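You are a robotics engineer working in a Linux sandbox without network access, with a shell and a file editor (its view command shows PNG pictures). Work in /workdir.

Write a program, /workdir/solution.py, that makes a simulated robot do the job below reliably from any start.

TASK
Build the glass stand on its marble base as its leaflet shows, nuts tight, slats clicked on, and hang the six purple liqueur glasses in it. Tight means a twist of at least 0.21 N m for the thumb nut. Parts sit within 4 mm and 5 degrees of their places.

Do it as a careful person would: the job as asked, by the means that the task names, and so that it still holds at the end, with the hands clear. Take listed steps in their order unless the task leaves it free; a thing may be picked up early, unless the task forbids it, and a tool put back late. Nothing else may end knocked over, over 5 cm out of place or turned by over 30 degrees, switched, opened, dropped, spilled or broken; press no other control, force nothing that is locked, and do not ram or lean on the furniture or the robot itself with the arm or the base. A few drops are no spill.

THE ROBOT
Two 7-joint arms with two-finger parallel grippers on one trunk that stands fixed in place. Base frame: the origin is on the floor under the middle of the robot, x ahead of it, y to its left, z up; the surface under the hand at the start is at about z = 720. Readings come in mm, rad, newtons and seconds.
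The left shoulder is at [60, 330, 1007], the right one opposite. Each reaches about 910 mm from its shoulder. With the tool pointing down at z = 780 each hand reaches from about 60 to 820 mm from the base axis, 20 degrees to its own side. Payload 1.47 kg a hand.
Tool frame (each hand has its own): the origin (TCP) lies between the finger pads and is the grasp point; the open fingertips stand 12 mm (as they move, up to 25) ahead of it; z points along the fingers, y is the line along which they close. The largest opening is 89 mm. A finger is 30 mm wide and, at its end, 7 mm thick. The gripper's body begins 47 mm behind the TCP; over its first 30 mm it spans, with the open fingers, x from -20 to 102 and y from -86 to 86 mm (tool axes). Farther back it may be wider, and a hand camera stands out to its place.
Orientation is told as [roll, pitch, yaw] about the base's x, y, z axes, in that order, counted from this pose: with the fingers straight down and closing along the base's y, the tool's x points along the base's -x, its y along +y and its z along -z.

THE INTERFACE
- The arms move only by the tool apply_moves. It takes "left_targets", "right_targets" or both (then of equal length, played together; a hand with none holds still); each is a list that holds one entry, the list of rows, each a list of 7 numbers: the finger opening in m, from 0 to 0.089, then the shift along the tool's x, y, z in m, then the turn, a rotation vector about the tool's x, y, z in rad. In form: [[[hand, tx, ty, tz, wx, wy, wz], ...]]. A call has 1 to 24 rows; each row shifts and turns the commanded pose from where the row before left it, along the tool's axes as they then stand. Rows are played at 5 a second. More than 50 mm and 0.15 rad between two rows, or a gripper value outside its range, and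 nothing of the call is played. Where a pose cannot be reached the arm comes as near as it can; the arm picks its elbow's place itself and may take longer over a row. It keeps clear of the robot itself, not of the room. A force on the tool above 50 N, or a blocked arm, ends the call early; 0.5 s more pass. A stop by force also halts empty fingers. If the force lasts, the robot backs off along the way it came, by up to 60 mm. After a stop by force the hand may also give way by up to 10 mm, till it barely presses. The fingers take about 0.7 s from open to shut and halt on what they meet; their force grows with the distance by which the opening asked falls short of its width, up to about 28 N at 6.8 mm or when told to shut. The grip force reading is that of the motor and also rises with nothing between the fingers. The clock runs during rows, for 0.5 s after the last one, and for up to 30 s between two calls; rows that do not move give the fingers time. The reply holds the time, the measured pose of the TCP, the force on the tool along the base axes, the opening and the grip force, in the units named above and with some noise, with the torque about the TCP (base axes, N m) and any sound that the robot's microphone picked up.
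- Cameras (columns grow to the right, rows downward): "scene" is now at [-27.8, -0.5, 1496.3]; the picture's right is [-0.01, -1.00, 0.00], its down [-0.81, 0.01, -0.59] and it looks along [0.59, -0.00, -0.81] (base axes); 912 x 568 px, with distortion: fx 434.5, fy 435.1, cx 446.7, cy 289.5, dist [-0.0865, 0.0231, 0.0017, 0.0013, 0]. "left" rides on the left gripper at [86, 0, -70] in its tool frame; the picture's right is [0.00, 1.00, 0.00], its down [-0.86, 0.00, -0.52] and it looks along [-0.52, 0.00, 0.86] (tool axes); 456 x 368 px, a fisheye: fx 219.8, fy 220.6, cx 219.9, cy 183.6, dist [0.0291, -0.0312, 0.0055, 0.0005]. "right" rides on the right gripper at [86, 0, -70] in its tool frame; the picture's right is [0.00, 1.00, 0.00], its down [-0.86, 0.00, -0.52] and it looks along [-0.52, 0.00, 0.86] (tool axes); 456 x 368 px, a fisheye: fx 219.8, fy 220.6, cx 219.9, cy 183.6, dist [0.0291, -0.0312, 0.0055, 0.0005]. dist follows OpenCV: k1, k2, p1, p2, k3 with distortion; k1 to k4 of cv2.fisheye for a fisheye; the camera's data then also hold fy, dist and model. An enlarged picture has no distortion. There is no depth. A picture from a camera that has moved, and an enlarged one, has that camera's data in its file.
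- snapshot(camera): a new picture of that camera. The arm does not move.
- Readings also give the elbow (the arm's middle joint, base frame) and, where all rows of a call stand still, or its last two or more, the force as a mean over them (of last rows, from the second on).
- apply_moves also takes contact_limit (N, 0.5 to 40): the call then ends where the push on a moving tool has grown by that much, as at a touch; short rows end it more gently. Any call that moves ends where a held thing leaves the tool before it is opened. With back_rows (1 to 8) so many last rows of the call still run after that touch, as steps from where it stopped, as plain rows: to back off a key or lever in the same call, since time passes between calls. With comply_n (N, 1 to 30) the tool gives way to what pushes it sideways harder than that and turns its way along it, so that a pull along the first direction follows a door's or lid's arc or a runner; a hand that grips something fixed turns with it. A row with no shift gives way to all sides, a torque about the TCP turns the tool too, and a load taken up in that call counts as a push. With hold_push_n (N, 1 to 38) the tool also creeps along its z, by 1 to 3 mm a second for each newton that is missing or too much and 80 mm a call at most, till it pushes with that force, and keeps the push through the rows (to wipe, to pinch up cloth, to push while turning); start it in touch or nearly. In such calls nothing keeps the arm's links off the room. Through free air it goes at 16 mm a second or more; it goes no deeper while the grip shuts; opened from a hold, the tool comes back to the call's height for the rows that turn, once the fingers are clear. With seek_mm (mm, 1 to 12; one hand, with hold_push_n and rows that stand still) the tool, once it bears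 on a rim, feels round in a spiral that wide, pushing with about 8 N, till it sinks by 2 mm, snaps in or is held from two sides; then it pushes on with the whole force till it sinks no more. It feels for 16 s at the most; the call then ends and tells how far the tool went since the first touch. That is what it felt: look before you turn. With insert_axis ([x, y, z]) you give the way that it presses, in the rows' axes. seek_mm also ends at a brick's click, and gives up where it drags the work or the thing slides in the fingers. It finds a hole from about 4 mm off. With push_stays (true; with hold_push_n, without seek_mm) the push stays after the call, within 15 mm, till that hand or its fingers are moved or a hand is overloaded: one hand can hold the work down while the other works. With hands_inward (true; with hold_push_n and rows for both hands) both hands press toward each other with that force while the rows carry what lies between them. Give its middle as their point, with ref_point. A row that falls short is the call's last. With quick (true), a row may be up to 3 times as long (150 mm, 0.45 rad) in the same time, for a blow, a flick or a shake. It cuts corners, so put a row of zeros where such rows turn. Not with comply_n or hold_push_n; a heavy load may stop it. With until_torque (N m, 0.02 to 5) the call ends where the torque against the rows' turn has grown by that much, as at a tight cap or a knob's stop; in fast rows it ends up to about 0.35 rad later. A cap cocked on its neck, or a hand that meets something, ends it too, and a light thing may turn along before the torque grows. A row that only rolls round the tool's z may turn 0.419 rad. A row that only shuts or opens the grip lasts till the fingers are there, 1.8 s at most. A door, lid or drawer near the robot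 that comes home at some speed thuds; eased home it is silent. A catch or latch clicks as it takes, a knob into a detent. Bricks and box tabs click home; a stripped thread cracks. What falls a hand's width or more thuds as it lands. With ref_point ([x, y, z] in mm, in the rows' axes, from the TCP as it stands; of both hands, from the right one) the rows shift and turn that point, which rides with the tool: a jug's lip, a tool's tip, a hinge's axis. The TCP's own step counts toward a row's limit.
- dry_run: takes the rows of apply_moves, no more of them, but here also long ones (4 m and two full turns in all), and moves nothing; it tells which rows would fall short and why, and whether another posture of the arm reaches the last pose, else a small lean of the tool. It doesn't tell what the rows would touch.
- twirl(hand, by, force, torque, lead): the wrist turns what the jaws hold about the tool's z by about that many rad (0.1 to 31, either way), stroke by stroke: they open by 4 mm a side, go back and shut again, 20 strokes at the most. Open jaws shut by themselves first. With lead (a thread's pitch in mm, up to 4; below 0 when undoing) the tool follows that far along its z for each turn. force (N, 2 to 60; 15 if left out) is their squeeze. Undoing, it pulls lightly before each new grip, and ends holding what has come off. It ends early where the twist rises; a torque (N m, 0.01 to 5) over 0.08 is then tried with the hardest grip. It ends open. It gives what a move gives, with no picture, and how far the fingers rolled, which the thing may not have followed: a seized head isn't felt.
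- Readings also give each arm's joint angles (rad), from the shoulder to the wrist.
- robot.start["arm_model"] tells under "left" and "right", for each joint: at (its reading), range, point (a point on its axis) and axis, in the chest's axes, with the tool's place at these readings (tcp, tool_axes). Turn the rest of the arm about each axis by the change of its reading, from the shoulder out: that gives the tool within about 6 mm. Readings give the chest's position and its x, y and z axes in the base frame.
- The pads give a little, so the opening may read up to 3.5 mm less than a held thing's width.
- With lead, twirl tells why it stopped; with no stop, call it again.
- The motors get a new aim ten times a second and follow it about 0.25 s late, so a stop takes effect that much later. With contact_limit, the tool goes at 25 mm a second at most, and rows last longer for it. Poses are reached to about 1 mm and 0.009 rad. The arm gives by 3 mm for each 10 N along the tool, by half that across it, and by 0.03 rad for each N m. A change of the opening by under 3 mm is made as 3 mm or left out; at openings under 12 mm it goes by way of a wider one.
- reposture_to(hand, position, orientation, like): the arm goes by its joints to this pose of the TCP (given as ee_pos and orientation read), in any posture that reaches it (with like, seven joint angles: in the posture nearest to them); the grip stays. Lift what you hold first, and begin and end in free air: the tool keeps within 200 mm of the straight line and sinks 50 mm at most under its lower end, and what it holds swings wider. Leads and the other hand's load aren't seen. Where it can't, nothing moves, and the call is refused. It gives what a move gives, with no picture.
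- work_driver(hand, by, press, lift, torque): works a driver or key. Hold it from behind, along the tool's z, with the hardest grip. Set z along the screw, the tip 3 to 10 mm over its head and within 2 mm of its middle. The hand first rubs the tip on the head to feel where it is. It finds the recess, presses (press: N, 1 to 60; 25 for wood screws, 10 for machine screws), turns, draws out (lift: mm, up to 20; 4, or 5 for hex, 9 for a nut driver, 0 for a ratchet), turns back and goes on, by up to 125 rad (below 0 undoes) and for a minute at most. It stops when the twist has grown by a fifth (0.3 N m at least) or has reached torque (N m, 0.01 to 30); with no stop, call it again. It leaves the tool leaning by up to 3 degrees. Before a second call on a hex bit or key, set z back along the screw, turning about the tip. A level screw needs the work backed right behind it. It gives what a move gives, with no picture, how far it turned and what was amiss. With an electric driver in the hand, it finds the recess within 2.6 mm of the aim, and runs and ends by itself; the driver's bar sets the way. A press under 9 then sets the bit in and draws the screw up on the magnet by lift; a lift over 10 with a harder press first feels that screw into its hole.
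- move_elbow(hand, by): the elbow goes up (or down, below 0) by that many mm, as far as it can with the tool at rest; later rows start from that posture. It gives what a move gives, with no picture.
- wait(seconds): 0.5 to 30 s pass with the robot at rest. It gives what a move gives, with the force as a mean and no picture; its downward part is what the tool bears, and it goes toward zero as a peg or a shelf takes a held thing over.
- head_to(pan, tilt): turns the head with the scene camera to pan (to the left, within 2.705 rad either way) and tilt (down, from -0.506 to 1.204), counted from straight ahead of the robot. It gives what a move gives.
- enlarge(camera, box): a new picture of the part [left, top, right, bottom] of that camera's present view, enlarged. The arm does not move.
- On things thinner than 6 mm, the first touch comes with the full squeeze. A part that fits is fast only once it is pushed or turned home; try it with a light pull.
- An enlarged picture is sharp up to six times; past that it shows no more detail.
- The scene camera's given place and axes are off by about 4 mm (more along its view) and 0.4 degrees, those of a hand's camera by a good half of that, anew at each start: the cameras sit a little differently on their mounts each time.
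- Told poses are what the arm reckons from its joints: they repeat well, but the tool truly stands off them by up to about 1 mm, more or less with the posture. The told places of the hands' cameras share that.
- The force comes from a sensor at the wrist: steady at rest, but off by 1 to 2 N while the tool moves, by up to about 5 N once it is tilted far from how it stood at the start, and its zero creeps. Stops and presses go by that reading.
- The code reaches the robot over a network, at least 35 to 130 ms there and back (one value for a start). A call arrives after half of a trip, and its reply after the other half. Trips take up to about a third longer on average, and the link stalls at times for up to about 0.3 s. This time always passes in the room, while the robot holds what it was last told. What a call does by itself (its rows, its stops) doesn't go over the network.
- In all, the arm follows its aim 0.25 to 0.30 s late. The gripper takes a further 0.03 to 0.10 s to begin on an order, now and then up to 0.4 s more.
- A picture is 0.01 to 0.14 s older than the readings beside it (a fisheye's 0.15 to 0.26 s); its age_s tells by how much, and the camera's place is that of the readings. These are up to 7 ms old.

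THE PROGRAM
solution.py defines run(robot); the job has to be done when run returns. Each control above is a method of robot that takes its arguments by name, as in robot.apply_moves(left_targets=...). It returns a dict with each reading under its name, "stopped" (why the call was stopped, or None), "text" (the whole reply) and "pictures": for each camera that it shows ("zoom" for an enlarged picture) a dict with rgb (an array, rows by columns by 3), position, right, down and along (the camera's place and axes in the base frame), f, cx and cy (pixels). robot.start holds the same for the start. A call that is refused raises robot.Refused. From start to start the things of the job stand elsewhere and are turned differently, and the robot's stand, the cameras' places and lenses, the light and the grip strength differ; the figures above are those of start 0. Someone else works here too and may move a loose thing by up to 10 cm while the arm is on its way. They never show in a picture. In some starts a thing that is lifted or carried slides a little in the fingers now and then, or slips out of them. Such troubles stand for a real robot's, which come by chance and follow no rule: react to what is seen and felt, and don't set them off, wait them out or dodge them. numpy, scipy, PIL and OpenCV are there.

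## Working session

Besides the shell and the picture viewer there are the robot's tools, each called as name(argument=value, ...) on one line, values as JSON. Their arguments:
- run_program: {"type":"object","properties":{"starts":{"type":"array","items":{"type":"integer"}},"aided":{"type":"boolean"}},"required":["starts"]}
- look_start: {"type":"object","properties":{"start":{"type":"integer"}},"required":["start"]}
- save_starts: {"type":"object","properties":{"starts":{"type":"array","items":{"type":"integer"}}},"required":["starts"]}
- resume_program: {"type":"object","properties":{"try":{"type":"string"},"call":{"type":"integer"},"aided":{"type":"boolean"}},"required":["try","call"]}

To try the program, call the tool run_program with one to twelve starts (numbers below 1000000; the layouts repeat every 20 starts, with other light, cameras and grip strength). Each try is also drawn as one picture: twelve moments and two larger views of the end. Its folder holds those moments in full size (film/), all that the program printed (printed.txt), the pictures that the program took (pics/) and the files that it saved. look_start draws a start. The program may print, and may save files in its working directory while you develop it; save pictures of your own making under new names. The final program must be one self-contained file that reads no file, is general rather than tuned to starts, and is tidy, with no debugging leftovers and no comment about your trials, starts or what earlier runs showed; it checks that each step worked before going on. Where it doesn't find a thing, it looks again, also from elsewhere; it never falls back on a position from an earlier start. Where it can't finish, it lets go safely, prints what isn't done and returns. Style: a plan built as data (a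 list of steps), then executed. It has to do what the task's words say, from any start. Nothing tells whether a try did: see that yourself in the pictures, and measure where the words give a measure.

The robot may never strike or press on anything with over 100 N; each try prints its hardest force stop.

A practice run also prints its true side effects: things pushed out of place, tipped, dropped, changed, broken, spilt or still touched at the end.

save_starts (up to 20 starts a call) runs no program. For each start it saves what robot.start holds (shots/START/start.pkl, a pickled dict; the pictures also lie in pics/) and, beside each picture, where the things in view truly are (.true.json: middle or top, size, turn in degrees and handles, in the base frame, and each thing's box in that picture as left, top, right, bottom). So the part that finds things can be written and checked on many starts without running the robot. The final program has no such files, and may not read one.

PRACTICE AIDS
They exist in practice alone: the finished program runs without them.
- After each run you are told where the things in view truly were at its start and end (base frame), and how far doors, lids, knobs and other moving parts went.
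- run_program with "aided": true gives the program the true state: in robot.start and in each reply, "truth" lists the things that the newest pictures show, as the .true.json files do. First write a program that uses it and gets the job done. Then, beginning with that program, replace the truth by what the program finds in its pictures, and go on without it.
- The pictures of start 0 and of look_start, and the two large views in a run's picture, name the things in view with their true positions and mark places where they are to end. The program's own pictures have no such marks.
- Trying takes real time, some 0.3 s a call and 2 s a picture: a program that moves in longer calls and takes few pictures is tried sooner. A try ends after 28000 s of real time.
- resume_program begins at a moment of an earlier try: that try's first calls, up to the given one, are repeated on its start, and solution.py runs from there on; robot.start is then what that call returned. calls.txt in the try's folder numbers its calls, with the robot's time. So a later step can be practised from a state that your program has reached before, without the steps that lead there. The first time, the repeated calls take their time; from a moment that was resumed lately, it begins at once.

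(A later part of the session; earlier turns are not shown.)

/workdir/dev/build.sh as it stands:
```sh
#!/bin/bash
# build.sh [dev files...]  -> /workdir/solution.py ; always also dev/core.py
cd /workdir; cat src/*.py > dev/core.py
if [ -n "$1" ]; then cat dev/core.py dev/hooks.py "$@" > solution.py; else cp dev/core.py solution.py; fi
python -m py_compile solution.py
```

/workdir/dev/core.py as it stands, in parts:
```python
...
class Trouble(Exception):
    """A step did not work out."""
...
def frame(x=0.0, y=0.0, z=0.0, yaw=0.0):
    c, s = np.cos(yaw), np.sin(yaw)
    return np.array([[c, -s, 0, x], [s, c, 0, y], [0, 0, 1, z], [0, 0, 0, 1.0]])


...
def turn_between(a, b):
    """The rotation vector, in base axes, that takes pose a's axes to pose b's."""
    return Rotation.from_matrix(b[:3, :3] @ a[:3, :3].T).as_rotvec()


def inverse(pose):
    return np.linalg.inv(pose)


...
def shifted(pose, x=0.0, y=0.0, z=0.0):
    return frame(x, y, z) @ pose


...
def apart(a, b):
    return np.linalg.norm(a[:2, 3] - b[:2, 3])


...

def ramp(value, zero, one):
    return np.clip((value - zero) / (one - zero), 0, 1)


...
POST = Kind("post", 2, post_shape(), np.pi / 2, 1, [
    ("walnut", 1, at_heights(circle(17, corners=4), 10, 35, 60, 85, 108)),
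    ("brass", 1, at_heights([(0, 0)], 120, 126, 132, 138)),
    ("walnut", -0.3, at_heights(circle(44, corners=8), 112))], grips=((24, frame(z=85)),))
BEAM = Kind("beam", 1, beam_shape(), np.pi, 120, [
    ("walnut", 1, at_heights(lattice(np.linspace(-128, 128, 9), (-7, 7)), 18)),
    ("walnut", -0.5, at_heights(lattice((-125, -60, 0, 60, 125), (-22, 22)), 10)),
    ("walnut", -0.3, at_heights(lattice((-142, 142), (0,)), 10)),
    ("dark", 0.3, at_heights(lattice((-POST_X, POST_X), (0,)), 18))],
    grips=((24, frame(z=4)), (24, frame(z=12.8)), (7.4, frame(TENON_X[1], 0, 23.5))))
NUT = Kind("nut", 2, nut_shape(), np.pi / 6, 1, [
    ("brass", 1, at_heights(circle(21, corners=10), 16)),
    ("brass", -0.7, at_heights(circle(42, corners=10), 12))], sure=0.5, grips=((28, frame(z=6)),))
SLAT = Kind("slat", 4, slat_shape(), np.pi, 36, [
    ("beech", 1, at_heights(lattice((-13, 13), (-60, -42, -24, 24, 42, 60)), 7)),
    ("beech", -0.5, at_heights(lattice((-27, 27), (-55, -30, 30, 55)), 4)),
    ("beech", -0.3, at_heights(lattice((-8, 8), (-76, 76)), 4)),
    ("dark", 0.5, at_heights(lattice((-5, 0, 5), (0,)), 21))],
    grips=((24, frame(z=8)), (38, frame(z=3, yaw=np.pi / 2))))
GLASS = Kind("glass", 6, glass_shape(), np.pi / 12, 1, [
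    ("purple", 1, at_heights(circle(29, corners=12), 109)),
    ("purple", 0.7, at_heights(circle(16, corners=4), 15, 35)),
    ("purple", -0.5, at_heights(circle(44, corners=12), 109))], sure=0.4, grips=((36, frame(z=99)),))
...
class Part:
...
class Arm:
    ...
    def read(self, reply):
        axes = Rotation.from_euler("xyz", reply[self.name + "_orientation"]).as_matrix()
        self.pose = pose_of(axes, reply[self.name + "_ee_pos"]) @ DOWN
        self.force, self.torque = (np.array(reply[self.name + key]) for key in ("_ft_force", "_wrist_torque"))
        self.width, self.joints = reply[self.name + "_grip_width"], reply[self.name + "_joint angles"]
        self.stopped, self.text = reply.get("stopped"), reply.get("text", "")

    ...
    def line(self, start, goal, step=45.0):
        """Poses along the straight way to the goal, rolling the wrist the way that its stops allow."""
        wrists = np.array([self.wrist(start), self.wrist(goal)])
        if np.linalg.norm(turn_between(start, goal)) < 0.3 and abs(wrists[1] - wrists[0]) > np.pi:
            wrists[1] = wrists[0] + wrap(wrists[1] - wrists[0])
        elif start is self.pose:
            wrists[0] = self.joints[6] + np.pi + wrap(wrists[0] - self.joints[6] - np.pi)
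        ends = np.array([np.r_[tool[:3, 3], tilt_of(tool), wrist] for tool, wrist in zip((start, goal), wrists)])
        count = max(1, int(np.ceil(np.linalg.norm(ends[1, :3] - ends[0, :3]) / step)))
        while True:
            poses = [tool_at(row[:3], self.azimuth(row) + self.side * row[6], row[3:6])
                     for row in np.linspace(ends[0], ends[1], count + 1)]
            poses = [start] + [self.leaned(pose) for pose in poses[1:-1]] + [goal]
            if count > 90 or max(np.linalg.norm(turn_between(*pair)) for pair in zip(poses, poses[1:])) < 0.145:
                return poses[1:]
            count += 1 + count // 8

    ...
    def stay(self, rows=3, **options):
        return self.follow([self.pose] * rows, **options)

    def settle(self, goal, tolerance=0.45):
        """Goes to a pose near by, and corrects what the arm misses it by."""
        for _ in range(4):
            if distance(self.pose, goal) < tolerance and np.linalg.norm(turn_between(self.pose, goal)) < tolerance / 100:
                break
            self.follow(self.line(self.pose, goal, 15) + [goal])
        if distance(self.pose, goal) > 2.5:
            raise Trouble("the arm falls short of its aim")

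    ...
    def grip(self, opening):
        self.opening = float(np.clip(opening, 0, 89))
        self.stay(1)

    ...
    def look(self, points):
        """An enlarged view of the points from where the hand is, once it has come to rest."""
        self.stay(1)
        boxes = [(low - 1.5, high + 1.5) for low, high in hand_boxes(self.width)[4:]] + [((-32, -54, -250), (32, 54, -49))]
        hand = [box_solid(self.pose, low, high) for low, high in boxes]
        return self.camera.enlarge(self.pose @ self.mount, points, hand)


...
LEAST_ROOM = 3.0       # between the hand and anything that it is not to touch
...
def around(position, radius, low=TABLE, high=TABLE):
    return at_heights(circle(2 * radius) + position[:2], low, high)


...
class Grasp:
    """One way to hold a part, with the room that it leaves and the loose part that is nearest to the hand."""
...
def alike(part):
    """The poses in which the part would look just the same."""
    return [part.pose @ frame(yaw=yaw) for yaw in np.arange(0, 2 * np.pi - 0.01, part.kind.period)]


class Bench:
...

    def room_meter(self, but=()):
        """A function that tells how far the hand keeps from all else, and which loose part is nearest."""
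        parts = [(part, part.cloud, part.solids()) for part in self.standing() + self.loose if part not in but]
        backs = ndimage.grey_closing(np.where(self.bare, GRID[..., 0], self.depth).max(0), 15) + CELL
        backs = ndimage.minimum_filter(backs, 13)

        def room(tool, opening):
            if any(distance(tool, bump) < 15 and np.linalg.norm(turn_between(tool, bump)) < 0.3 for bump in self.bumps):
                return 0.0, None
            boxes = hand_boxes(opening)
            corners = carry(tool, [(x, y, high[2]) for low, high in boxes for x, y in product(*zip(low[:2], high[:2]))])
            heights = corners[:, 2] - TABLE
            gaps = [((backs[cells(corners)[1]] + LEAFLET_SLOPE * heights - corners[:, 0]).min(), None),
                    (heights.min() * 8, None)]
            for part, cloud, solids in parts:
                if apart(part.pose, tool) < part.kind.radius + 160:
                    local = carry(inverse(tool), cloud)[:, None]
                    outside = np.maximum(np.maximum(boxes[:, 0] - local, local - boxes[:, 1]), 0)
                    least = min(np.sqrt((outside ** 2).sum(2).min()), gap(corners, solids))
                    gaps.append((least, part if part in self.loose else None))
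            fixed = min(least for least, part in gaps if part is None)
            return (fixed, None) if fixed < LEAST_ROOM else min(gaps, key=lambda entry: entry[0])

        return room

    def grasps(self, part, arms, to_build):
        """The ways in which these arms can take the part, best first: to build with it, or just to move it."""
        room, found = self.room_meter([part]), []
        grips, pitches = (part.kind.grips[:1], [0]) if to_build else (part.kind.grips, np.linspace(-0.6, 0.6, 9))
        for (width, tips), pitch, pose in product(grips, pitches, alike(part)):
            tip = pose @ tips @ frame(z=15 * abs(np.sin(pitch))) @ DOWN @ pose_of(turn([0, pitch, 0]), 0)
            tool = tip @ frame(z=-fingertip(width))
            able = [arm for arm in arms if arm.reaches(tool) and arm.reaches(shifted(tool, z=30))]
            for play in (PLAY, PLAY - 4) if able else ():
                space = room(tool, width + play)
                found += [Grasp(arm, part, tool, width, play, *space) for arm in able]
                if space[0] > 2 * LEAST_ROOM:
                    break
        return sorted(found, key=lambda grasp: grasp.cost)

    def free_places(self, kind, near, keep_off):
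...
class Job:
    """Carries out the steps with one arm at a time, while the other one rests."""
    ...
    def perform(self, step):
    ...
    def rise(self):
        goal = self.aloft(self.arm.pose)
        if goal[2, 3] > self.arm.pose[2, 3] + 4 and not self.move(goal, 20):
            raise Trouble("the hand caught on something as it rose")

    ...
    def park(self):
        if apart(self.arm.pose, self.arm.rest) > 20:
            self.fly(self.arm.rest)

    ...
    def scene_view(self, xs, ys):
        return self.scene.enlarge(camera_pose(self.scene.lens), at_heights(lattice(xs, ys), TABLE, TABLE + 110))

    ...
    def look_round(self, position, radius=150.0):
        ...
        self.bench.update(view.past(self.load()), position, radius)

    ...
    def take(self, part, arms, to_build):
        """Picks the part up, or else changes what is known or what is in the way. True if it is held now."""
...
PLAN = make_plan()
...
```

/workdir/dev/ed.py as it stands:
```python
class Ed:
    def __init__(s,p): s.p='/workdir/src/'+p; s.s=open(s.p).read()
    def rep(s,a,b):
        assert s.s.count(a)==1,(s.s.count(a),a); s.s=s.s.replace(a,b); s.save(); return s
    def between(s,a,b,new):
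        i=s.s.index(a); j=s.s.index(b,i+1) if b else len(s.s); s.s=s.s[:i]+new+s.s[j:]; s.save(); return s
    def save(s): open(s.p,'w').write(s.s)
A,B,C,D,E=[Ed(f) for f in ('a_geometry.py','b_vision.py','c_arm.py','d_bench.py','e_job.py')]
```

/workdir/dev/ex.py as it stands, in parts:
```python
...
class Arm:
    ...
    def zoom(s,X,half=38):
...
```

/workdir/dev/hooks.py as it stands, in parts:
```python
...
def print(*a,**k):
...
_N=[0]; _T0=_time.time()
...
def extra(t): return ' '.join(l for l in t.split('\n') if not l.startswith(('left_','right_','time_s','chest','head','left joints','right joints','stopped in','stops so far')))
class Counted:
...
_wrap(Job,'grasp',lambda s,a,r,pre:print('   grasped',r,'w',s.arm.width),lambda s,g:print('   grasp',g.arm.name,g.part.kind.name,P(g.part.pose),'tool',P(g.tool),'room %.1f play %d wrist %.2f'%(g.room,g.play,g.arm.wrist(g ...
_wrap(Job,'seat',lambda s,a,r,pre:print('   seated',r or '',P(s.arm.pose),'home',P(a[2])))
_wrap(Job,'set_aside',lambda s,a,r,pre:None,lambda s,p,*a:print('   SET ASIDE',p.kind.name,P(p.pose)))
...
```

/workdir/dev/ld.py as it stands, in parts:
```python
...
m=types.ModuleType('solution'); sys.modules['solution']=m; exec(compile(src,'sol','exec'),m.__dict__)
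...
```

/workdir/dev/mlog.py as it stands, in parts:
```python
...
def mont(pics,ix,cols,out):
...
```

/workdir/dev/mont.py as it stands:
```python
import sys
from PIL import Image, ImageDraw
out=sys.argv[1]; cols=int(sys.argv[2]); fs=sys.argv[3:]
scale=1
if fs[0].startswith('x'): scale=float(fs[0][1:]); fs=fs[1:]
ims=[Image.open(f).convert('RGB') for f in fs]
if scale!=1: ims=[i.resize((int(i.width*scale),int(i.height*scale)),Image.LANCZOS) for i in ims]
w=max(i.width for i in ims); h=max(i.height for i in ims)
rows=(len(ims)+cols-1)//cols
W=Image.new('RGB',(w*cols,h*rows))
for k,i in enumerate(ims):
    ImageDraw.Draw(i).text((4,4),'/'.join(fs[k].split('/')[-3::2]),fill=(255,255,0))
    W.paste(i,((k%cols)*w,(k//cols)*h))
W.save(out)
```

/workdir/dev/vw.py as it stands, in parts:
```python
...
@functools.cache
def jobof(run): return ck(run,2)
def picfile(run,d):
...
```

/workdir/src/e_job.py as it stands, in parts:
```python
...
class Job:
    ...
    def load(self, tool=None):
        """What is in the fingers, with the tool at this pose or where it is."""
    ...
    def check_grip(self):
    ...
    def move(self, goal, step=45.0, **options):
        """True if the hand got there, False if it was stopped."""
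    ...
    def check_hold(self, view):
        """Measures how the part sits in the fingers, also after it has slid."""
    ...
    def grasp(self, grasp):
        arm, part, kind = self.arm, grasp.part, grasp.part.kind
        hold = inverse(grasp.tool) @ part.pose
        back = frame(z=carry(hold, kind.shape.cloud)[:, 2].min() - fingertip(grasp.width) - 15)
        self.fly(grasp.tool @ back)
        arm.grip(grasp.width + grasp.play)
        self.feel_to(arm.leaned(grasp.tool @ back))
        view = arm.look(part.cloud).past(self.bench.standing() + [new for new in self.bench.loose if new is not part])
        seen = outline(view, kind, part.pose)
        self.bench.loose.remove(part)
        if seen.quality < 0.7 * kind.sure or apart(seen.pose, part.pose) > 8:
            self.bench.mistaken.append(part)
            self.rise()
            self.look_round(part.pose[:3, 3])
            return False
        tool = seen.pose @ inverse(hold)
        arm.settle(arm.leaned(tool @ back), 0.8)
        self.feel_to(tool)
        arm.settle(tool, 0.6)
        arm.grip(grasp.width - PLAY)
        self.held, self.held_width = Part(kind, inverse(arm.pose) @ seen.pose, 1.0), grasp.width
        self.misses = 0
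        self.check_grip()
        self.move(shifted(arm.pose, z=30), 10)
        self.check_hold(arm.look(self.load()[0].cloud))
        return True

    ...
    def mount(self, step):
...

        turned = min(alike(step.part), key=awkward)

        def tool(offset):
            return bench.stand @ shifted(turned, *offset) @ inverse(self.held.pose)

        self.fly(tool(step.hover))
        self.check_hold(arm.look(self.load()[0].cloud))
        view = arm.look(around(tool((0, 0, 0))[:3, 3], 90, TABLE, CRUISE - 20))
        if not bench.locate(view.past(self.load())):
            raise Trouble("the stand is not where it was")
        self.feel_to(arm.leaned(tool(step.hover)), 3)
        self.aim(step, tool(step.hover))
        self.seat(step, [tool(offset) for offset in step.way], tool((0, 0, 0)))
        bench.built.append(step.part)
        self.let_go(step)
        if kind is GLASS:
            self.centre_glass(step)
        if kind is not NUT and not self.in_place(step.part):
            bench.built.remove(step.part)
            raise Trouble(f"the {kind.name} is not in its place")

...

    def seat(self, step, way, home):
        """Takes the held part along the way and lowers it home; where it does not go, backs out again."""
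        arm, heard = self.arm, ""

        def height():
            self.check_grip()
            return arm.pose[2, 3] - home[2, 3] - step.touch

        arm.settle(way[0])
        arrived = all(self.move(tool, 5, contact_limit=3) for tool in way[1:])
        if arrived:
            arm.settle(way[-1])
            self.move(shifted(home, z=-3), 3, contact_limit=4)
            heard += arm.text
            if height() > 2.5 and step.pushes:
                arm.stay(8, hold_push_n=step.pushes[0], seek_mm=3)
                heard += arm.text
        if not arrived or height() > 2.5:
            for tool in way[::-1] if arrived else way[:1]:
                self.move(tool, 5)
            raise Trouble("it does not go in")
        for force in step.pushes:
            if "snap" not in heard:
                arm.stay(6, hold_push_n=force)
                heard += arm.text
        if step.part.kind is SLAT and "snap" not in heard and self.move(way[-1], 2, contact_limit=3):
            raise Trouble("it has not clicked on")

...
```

View /tmp/m.png

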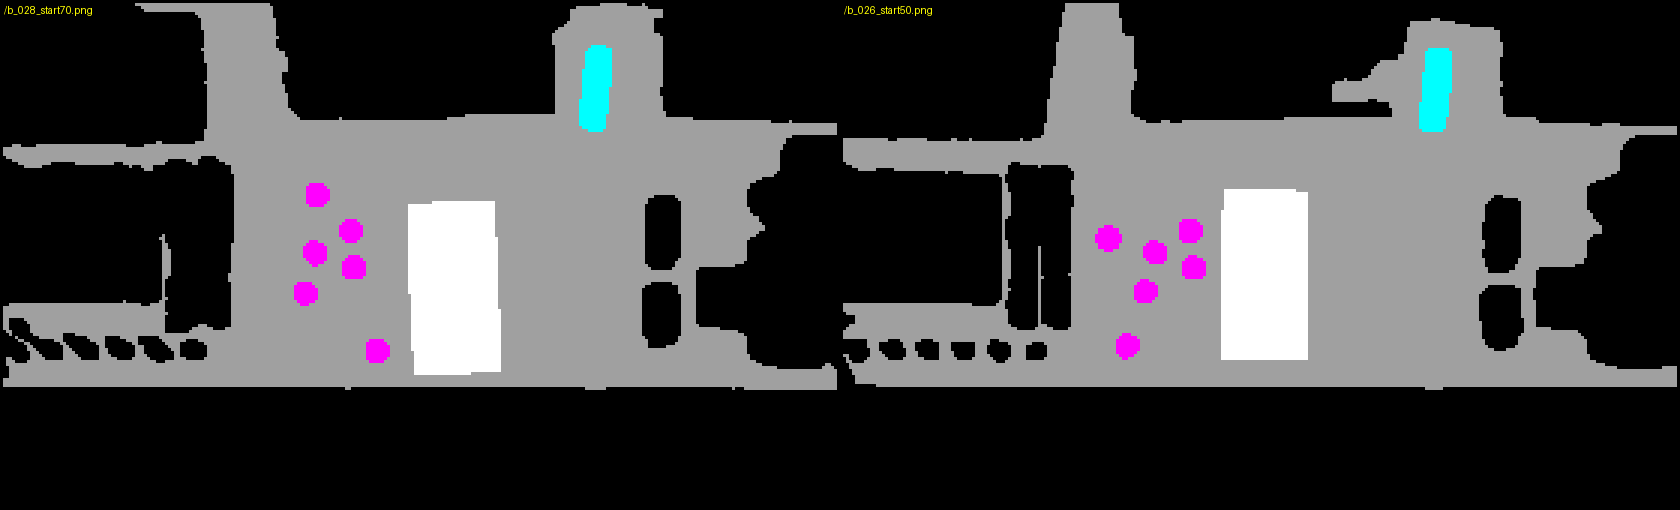

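```bash
cd /workdir; grep -B5 -A1 "slipped" runs/0[12]*/log.txt | grep -v "update\|locate" | cut -c1-220; ls runs | wc -l; python dev/st.py 028 | tail -40
```

```text
runs/025_start22/log.txt-   grasp right slat (472.9 -175.8|-.013) tool (472.9 -175.8 752.8|0 0 -.013) room 42.6 play 9 wrist 0.37
runs/025_start22/log.txt-   close (472.9 -175.8|-.013) -> (473.8 -175.8|-.014) q0.85 d74
runs/025_start22/log.txt-   hold  (-0.2 0.1 32.9|-.009 -.003 .005) -> (-0.6 0.3 33.9|-.010 .016 .004) q0.96 d75
runs/025_start22/log.txt-   grasped True w 23.9
runs/025_start22/log.txt-      #456   [473.4, -176.7, 925.7] F [0.1, 0.1, 0.3] w 15.2 | row 8 (right hand): the held thing left the tool | heard: thud
runs/025_start22/log.txt:Trying to click on slat 3: the slat slipped out of the fingers.
--
runs/025_start31/log.txt-   joints left [ 0.54  0.3  -0.15  1.9   0.05  0.91 -2.86]
runs/025_start31/log.txt-   grasp left post (616.7 343.5|-0.447) tool (616.7 343.5 829.8|0 0 1.124) room 25.4 play 9 wrist 1.10
runs/025_start31/log.txt-   close (616.7 343.5|-0.447) -> (616.6 344.2|-0.383) q0.57 d19
runs/025_start31/log.txt-      #67   [617.1, 344.7, 860.3] F [0.2, 0.5, 0.4] w 15.1 | row 3 (left hand): the held thing left the tool | 
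runs/025_start31/log.txt:   grasped the post slipped out of the fingers w 33.1
runs/025_start31/log.txt:Trying to stand the near post in its socket: the post slipped out of the fingers.
--
runs/026_start40/log.txt-   joints right [ 0.48  0.07  0.23  2.07 -0.02  1.   -2.46]
runs/026_start40/log.txt-   grasp left post (457.8 247.1|-0.535) tool (457.8 247.1 829.8|0 0 1.036) room 17.0 play 9 wrist 1.24
runs/026_start40/log.txt-   close (457.8 247.1|-0.535) -> (458.3 248.1|-0.527) q0.77 d13
runs/026_start40/log.txt-      #51   [458.2, 248.1, 860.1] F [0.1, -0.1, -0.4] w 14.8 | row 3 (left hand): the held thing left the tool | 
runs/026_start40/log.txt:   grasped the post slipped out of the fingers w 32.8
runs/026_start40/log.txt:Trying to stand the far post in its socket: the post slipped out of the fingers.
--
runs/026_start43/log.txt-STEP 6 set the far nut on its stud  call 138 t 196 real 264
runs/026_start43/log.txt-   joints right [ 1.3   0.19 -0.7   2.    0.14  1.   -2.61]
runs/026_start43/log.txt-   grasp right nut (228.2 -4.7|0.144) tool (228.2 -4.7 750.6|0 0 0.144) room 28.5 play 9 wrist 0.95
runs/026_start43/log.txt-   close (228.2 -4.7|0.144) -> (227.8 -3.6|0.018) q0.97 d36
runs/026_start43/log.txt:   grasped the nut slipped out of the fingers w 37.1
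runs/026_start43/log.txt:Trying to set the far nut on its stud: the nut slipped out of the fingers.
--
runs/028_start62/log.txt-   grasp right beam (381.4 -37.5|3.116) tool (381.4 -37.5 748.8|0 0 -.026) room 6.3 play 9 wrist 0.76
runs/028_start62/log.txt-   close (381.4 -37.5|3.116) -> (381.2 -38.1|3.115) q0.88 d27
runs/028_start62/log.txt-   hold  (1.0 0.1 28.0|0.001 0 3.139) -> (1.0 -0.1 28.1|0.001 0 3.140) q0.84 d28
runs/028_start62/log.txt-   grasped True w 24.0
runs/028_start62/log.txt-      #127   [381.7, -37.7, 842.1] F [0.1, -0.2, -0.4] w 14.8 | row 4 (right hand): the held thing left the tool | 
runs/028_start62/log.txt:Trying to lay the beam on the studs: the beam slipped out of the fingers.
--
runs/028_start66/log.txt-   grasp left nut (290.0 145.6|-.018) tool (290.0 145.6 750.6|0 0 -.018) room 18.0 play 9 wrist 0.66
runs/028_start66/log.txt-   close (290.0 145.6|-.018) -> (290.5 146.1|0.154) q0.98 d51
runs/028_start66/log.txt-   hold  (-0.2 -0.3 30.8|0.005 0 -.002) -> (-0.1 0.3 31.1|0.004 .001 -.002) q1.00 d52
runs/028_start66/log.txt-   grasped True w 27.9
runs/028_start66/log.txt-      #276   [289.7, 146.4, 846.9] F [0.7, 0.5, 0.0] w 18.3 | row 4 (left hand): the held thing left the tool | 
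runs/028_start66/log.txt:Trying to set the near nut on its stud: the nut slipped out of the fingers.
83
028_start61 nut 2 hold  (-0.1 .0 30.6|0.001 -.003 1.572) -> (-0.3 0.3 34.9|0.001 -.002 1.571) q1.00 d56
028_start62 slat 2 hold  (0.2 0.1 32.4|0.007 .003 .002) -> (0.3 0.1 36.1|0.005 .012 .003) q0.95 d68
028_start64 nut 1 hold  (-0.2 -0.2 30.7|-.003 -.002 0.523) -> (-0.2 0.2 35.0|-.004 .009 0.523) q0.96 d54
028_start64 slat 2 hold  (-0.2 .0 32.9|-.001 .001 3.139) -> (0.2 -0.1 36.9|0 .005 3.140) q0.94 d79
028_start69 slat 2 hold  (-0.3 -0.2 32.0|0 .002 3.141) -> (-0.5 -0.1 37.1|0 .008 3.141) q0.90 d54
028_start69 glass 3 hold  (0.0 -0.3 122.3|0.003 .002 0.520) -> (0.1 0.6 125.9|-.004 .005 0.520) q0.91 d109
first post 24 [ 0.55  -0.1   -0.2    0.003  0.009  0.92 ] [0.649 0.302 0.336 0.004 0.006 0.056] minq 0.74
first beam 14 [ 0.    -0.2    0.     0.    -0.001  0.875] [0.081 0.304 0.11  0.    0.001 0.036] minq 0.80
first nut 26 [-0.1    0.2    0.2    0.     0.001  1.   ] [0.209 0.445 0.842 0.001 0.002 0.02 ] minq 0.91
first slat 47 [-0.1    0.     0.     0.     0.001  0.91 ] [0.226 0.358 0.196 0.001 0.004 0.035] minq 0.81
first glass 67 [ 0.     0.    -0.1    0.     0.001  0.85 ] [0.323 0.384 0.427 0.003 0.003 0.047] minq 0.70
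later post 48 [0.    0.1   0.05  0.    0.001 0.9  ] [0.35  0.242 0.231 0.001 0.003 0.037] minq 0.77
later beam 27 [ 0.     0.     0.     0.    -0.001  0.87 ] [0.075 0.155 0.632 0.002 0.001 0.028] minq 0.81
later nut 49 [-0.1 -0.1  0.   0.   0.   1. ] [0.199 0.207 0.627 0.001 0.001 0.009] minq 0.95
later slat 94 [0.   0.   0.   0.   0.   0.93] [0.196 0.186 0.784 0.001 0.001 0.03 ] minq 0.83
later glass 133 [ 0.1   -0.1    0.     0.001  0.001  0.84 ] [0.218 0.305 0.348 0.002 0.001 0.065] minq 0.66
seat post 24 [ 1.4  -0.5  -0.25] [0.66  0.509 0.651] 
seat beam 12 [0.9 0.5 0. ] [0.262 0.55  0.231] 
seat nut 24 [ 0.3  -0.25  7.1 ] [0.336 0.437 0.388] 
seat slat 47 [0.3 1.1 0. ] [0.347 0.893 0.285] 
seat glass 66 [ 0.1  -0.05  7.65] [0.388 0.404 0.661] 
meas post 24 [-0.3    0.35  -0.2    0.     0.007  0.785] [0.423 0.357 0.495 0.003 0.003 0.039] minq 0.66
meas beam 12 [ 0.7    0.45  -0.1    0.005 -0.002  0.9  ] [0.232 0.473 0.214 0.001 0.002 0.016] minq 0.89
meas nut 24 [ 0.25   0.65  -0.6    0.002 -0.001  0.98 ] [0.59  0.486 0.412 0.003 0.002 0.008] minq 0.97
meas slat 47 [0.3   0.    0.    0.001 0.004 0.96 ] [0.345 0.287 0.164 0.002 0.003 0.022] minq 0.91
meas glass 198 [-0.7    0.1    0.7    0.     0.002  0.92 ] [0.724 0.676 0.46  0.003 0.005 0.044] minq 0.79
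```

```bash
cd /workdir; mkdir -p data/src028; cp src/*.py data/src028/; cd dev; cat > /tmp/e.py <<'E'
from ed import *
A.rep("grips=((24, frame(z=8)), (38, frame(z=3, yaw=np.pi / 2))))","grips=((24, frame(z=9.5)), (38, frame(z=3, yaw=np.pi / 2))))")
A.rep('''def ramp(value''','''def angle_between(a, b):
    return np.linalg.norm(turn_between(a, b))


def ramp(value''')
C.rep("if np.linalg.norm(turn_between(start, goal)) < 0.3","if angle_between(start, goal) < 0.3")
C.rep("max(np.linalg.norm(turn_between(*pair)) for pair in zip(poses, poses[1:]))","max(map(angle_between, poses, poses[1:]))")
C.rep("np.linalg.norm(turn_between(self.pose, goal))","angle_between(self.pose, goal)")
D.rep("np.linalg.norm(turn_between(tool, bump))","angle_between(tool, bump)")
D.rep('''    def room_meter(self, but=()):
        """A function that tells how far the hand keeps from all else, and which loose part is nearest."""''','''    def room_meter(self, but=(), wary=True):
        """A function that tells how far the hand keeps from all else, and which loose part is nearest.

        The leaflets are known only by where the bare top ends; if wary, they are taken to be wider than that.
        """''')
D.rep("backs = ndimage.minimum_filter(backs, 13)","backs = ndimage.minimum_filter(backs, 13) if wary else backs + 10")
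D.rep("def grasps(self, part, arms, to_build):","def grasps(self, part, arms, to_build, wary=True):")
D.rep("self.room_meter([part]), []","self.room_meter([part], wary), []")
D.rep('''        return sorted(found, key=lambda grasp: grasp.cost)
''','''        if wary and not to_build and not any(grasp.room >= LEAST_ROOM or grasp.nearest for grasp in found):
            return self.grasps(part, arms, to_build, False)
        return sorted(found, key=lambda grasp: grasp.cost)
''')
E.rep('''        tool = seen.pose @ inverse(hold)
''','''        room = self.bench.room_meter()
        tool = min((pose @ inverse(hold) for pose in alike(Part(kind, seen.pose))),
                   key=lambda tool: angle_between(tool, grasp.tool) + ramp(room(tool, arm.opening)[0], 6, 0))
''')
E.rep("        def tool(offset):","        def tool(offset=(0, 0, 0)):")
E.rep("around(tool((0, 0, 0))[:3, 3], 90","around(tool()[:3, 3], 90")
E.rep("self.seat(step, [tool(offset) for offset in step.way], tool((0, 0, 0)))","self.seat(step, tool)")
E.between("    def seat(self","        for force in step.pushes",'''    def seat(self, step, tool):
        """Takes the held part along the way and lowers it home; where it does not go, backs out again."""
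        arm, way, heard = self.arm, [tool(offset) for offset in step.way], ""

        def height():
            return arm.pose[2, 3] - tool()[2, 3] - step.touch

        def stuck():
            self.check_grip()
            if 2.5 < height() < 9:
                self.check_hold(arm.look(self.load()[0].cloud))
            return height() > 2.5 and "snap" not in heard

        arm.settle(way[0])
        arrived = all(self.move(pose, 5, contact_limit=3) for pose in way[1:])
        if arrived:
            arm.settle(way[-1])
            self.move(tool((0, 0, -3)), 3, contact_limit=4)
            heard += arm.text
            if step.pushes and stuck():
                arm.stay(8, hold_push_n=step.pushes[0], seek_mm=3)
                heard += arm.text
        if not arrived or stuck():
            for pose in way[::-1] if arrived else way[:1]:
                self.move(pose, 5)
            raise Trouble("it does not go in")
''')
E
python /tmp/e.py 2>&1 || PYTHONPATH=. python /tmp/e.py; sed -i "s/'home',P(a\[2\])/'home',P(a[1]())/" hooks.py; ./build.sh dev/none.py; python t20.py | grep -v "^\["; grep -n "Not done" -A3 ../src/e_job.py | head -3
```

```text
Traceback (most recent call last):
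  File "/tmp/e.py", line 1, in <module>
    from ed import *
ModuleNotFoundError: No module named 'ed'
028_start70 (850.1 -295.7|1.473) 747.5076701735262
right (839.7 -294.7 751.1|-.044 -0.448 3.044) 38 9.0 15.2 None 609
right (836.6 -294.4 751.3|-.059 -0.597 3.044) 38 9.0 23.0 None 584
026_start50 (847.4 -296.1|1.476) 747.576693229491
right (840.3 -295.4 750.4|-.028 -0.299 3.047) 38 9.0 30.9 None 637
right (837.0 -295.1 751.1|-.043 -0.448 3.047) 38 9.0 30.5 None 606
right (833.9 -294.8 751.3|-.057 -0.597 3.047) 38 9.0 29.9 None 581
025_start30 (859.6 -299.5|1.475) 746.739346803621
right (846.2 -298.2 751.3|-.057 -0.597 3.046) 38 9.0 8.6 None 593
right (849.3 -298.5 751.1|-.043 -0.448 3.046) 38 9.0 0.8 None 618
right (849.3 -298.5 751.1|-.043 -0.448 3.046) 38 5.0 0.6 None 618
591:            print("Not done: " + "; ".join(step.name for step in PLAN[index:-1]) + ".")
592-            try:
593-                job.finish()
```

```bash
cd /workdir/dev; cat > drop.py <<'E'
def run(robot):
    robot=Counted(robot); job=Job(robot)
    for step in PLAN[:2]: job.perform(step)
    rng=np.random.default_rng(int(robot.start['left_ee_pos'][0]*10))
    n=0
    for kind,h in ((POST,40),(POST,80),(POST,140),(NUT,120),(SLAT,140),(BEAM,120),(GLASS,30),(GLASS,60),(GLASS,110)):
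        try:
            parts=[p for p in job.bench.loose if p.kind is kind]
            if not parts: print('none',kind.name); continue
            p=max(parts,key=lambda p:(job.bench.grasps(p,job.arms,True) or [Grasp(*[0]*5,-9,0)])[0].room)
            if not job.take(p,job.arms,True): print('not taken'); continue
            arm=job.arm; z0=arm.pose[2,3]-30; at=job.load()[0].pose
            k=int((h-30)/20)
            poses=[shifted(arm.pose,z=20*(i+1)) for i in range(k+3)]
            rows=arm.rows(poses)
            for r in rows[max(0,k-1):]: r[0]=(job.held_width+3)/1000
            arm.read(robot.apply_moves(**{arm.name+'_targets':[rows]})); job.held=None; arm.opening=job.held_width+3
            t=arm.text; arm.grip(60); job.rise(); job.look_round(at[:3,3])
            ok=[q for q in job.bench.loose if q.kind is kind and apart(q.pose,at)<40]
            print('DROP',kind.name,h,'thud' if 'thud' in t else '',[round(apart(q.pose,at)) for q in ok],'d%d'%_N[0],extra(t)[:80])
        except Trouble as e: print('trouble',e)
    job.park(); job.scene_view((250, 850), (-380, 480))
E
./build.sh dev/drop.py
```

```text
(no output)
```

run_program(starts=[71,73,74,75,76,78])

```text
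start 71: the program ran to its end; ended at 315 s after 201 calls; force stops 0; side effects: none; picture: runs/029_start71/film.png
truly, at the start (base frame, mm): 
truly, at the end (base frame, mm): 
DROP post 40  [3] d13 
DROP post 80  [] d17 
DROP post 140 thud [2] d21 heard: thud
not taken
DROP slat 140 thud [1] d28 heard: thud
DROP beam 120  [2] d32 
DROP glass 30  [1] d36 
DROP glass 60  [] d40 
DROP glass 110  [2] d44

start 73: the program ran to its end; ended at 308 s after 198 calls; force stops 0; side effects: none; picture: runs/029_start73/film.png
truly, at the start (base frame, mm): 
truly, at the end (base frame, mm): 
DROP post 40  [1] d13 
DROP post 80  [] d17 
DROP post 140 thud [] d21 heard: thud
DROP nut 120  [] d25 
DROP slat 140 thud [7] d29 heard: thud
DROP beam 120 thud [0] d33 heard: thud
DROP glass 30  [2] d37 
DROP glass 60  [0] d41 
DROP glass 110  [1] d45

start 74: the program ran to its end; ended at 316 s after 197 calls; force stops 0; side effects: rack post4 was pushed out of place; picture: runs/029_start74/film.png
truly, at the start (base frame, mm): 
truly, at the end (base frame, mm): 
DROP post 40  [20] d13 
DROP post 80  [] d17 
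DROP post 140 thud [] d21 heard: thud
DROP nut 120  [31] d25 
DROP slat 140 thud [4] d29 heard: thud
not taken
DROP glass 30  [2] d36 
DROP glass 60  [2] d40 
DROP glass 110 thud [] d44 heard: thud

start 75: the program ran to its end; ended at 324 s after 207 calls; force stops 0; side effects: none; picture: runs/029_start75/film.png
truly, at the start (base frame, mm): 
truly, at the end (base frame, mm): 
DROP post 40  [3] d13 
DROP post 80  [] d17 
DROP post 140 thud [] d21 heard: thud
DROP nut 120  [35] d25 
DROP slat 140 thud [1] d29 heard: thud
DROP beam 120  [1] d33 
DROP glass 30  [1] d37 
DROP glass 60  [0] d41 
DROP glass 110  [] d45

start 76: the program ran to its end; ended at 343 s after 209 calls; force stops 0; side effects: none; picture: runs/029_start76/film.png
truly, at the start (base frame, mm): 
truly, at the end (base frame, mm): 
DROP post 40  [1] d13 
DROP post 80  [2] d17 
DROP post 140 thud [] d21 heard: thud
trouble the nut slipped out of the fingers
DROP slat 140 thud [1] d27 heard: thud
DROP beam 120  [13] d31 
DROP glass 30  [3] d35 
DROP glass 60  [1] d39 
DROP glass 110 thud [0] d43 heard: thud

start 78: the program ran to its end; ended at 348 s after 218 calls; force stops 0; side effects: none; picture: runs/029_start78/film.png
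truly, at the start (base frame, mm): 
truly, at the end (base frame, mm): 
DROP post 40  [7] d13 
DROP post 80  [1] d17 
DROP post 140 thud [] d21 heard: thud
DROP nut 120  [1] d25 
DROP slat 140 thud [10] d29 heard: thud
DROP beam 120 thud [4] d33 heard: thud
DROP glass 30  [4] d37 
DROP glass 60  [2] d41 
DROP glass 110  [] d45
```

```bash
cd /workdir; python dev/mont.py /tmp/m.png 5 runs/029_start71/d017* runs/029_start73/d017* runs/029_start73/d021* runs/029_start73/d025* runs/029_start74/d021* runs/029_start75/d021* runs/029_start71/d040* runs/029_start74/d044* runs/029_start75/d045* runs/029_start78/d045*
```

```text
(no output)
```

View /tmp/m.png

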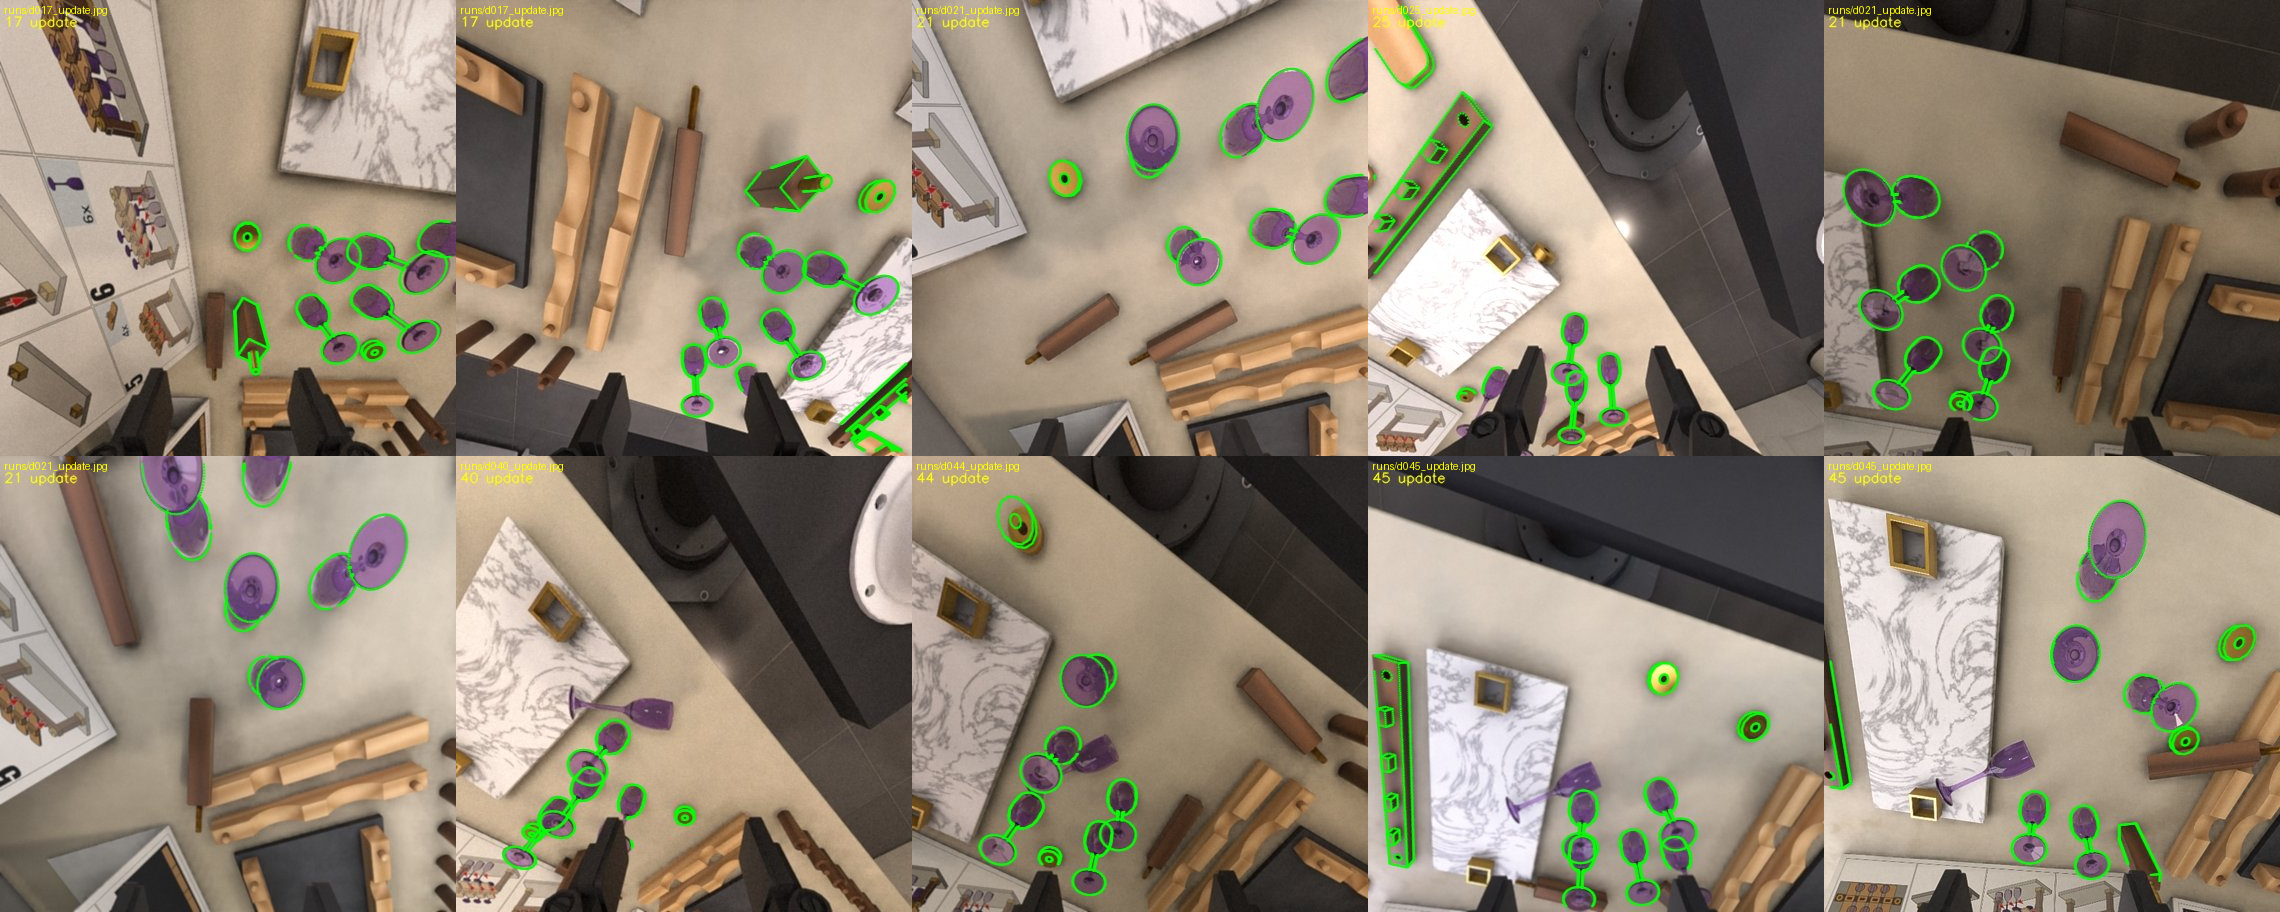

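```bash
cd /workdir/dev
cat > t21.py <<'E'
from vw import *
fs=[]
for run,d,box in (('029_start73',25,(130,210,220,300)),('029_start74',44,(60,20,170,130)),('029_start74',25,None),('029_start75',25,None),('029_start76',27,None)):
    im=Image.open(picfile(run,d)).convert('RGB')
    if box: im=im.crop(box).resize((456,456),Image.BICUBIC)
    f='/tmp/c%d.png'%len(fs); im.save(f); fs.append(f)
import os
os.system('python mont.py /tmp/m.png 5 '+' '.join(fs))
os.system('python mont.py /tmp/m2.png 3 '+' '.join(sorted(glob.glob('/workdir/runs/029_start%d/pics/*zoom.png'%s))[-1] for s in (71,73,74,75,76,78)))
E
sed -i 's/def jobof(run): return ck(run,2)/def jobof(run): return ck(run,2 if glob.glob("\/workdir\/runs\/%s\/ck02*"%run) else 1)/' vw.py; python t21.py
```

```text
(no output)
```

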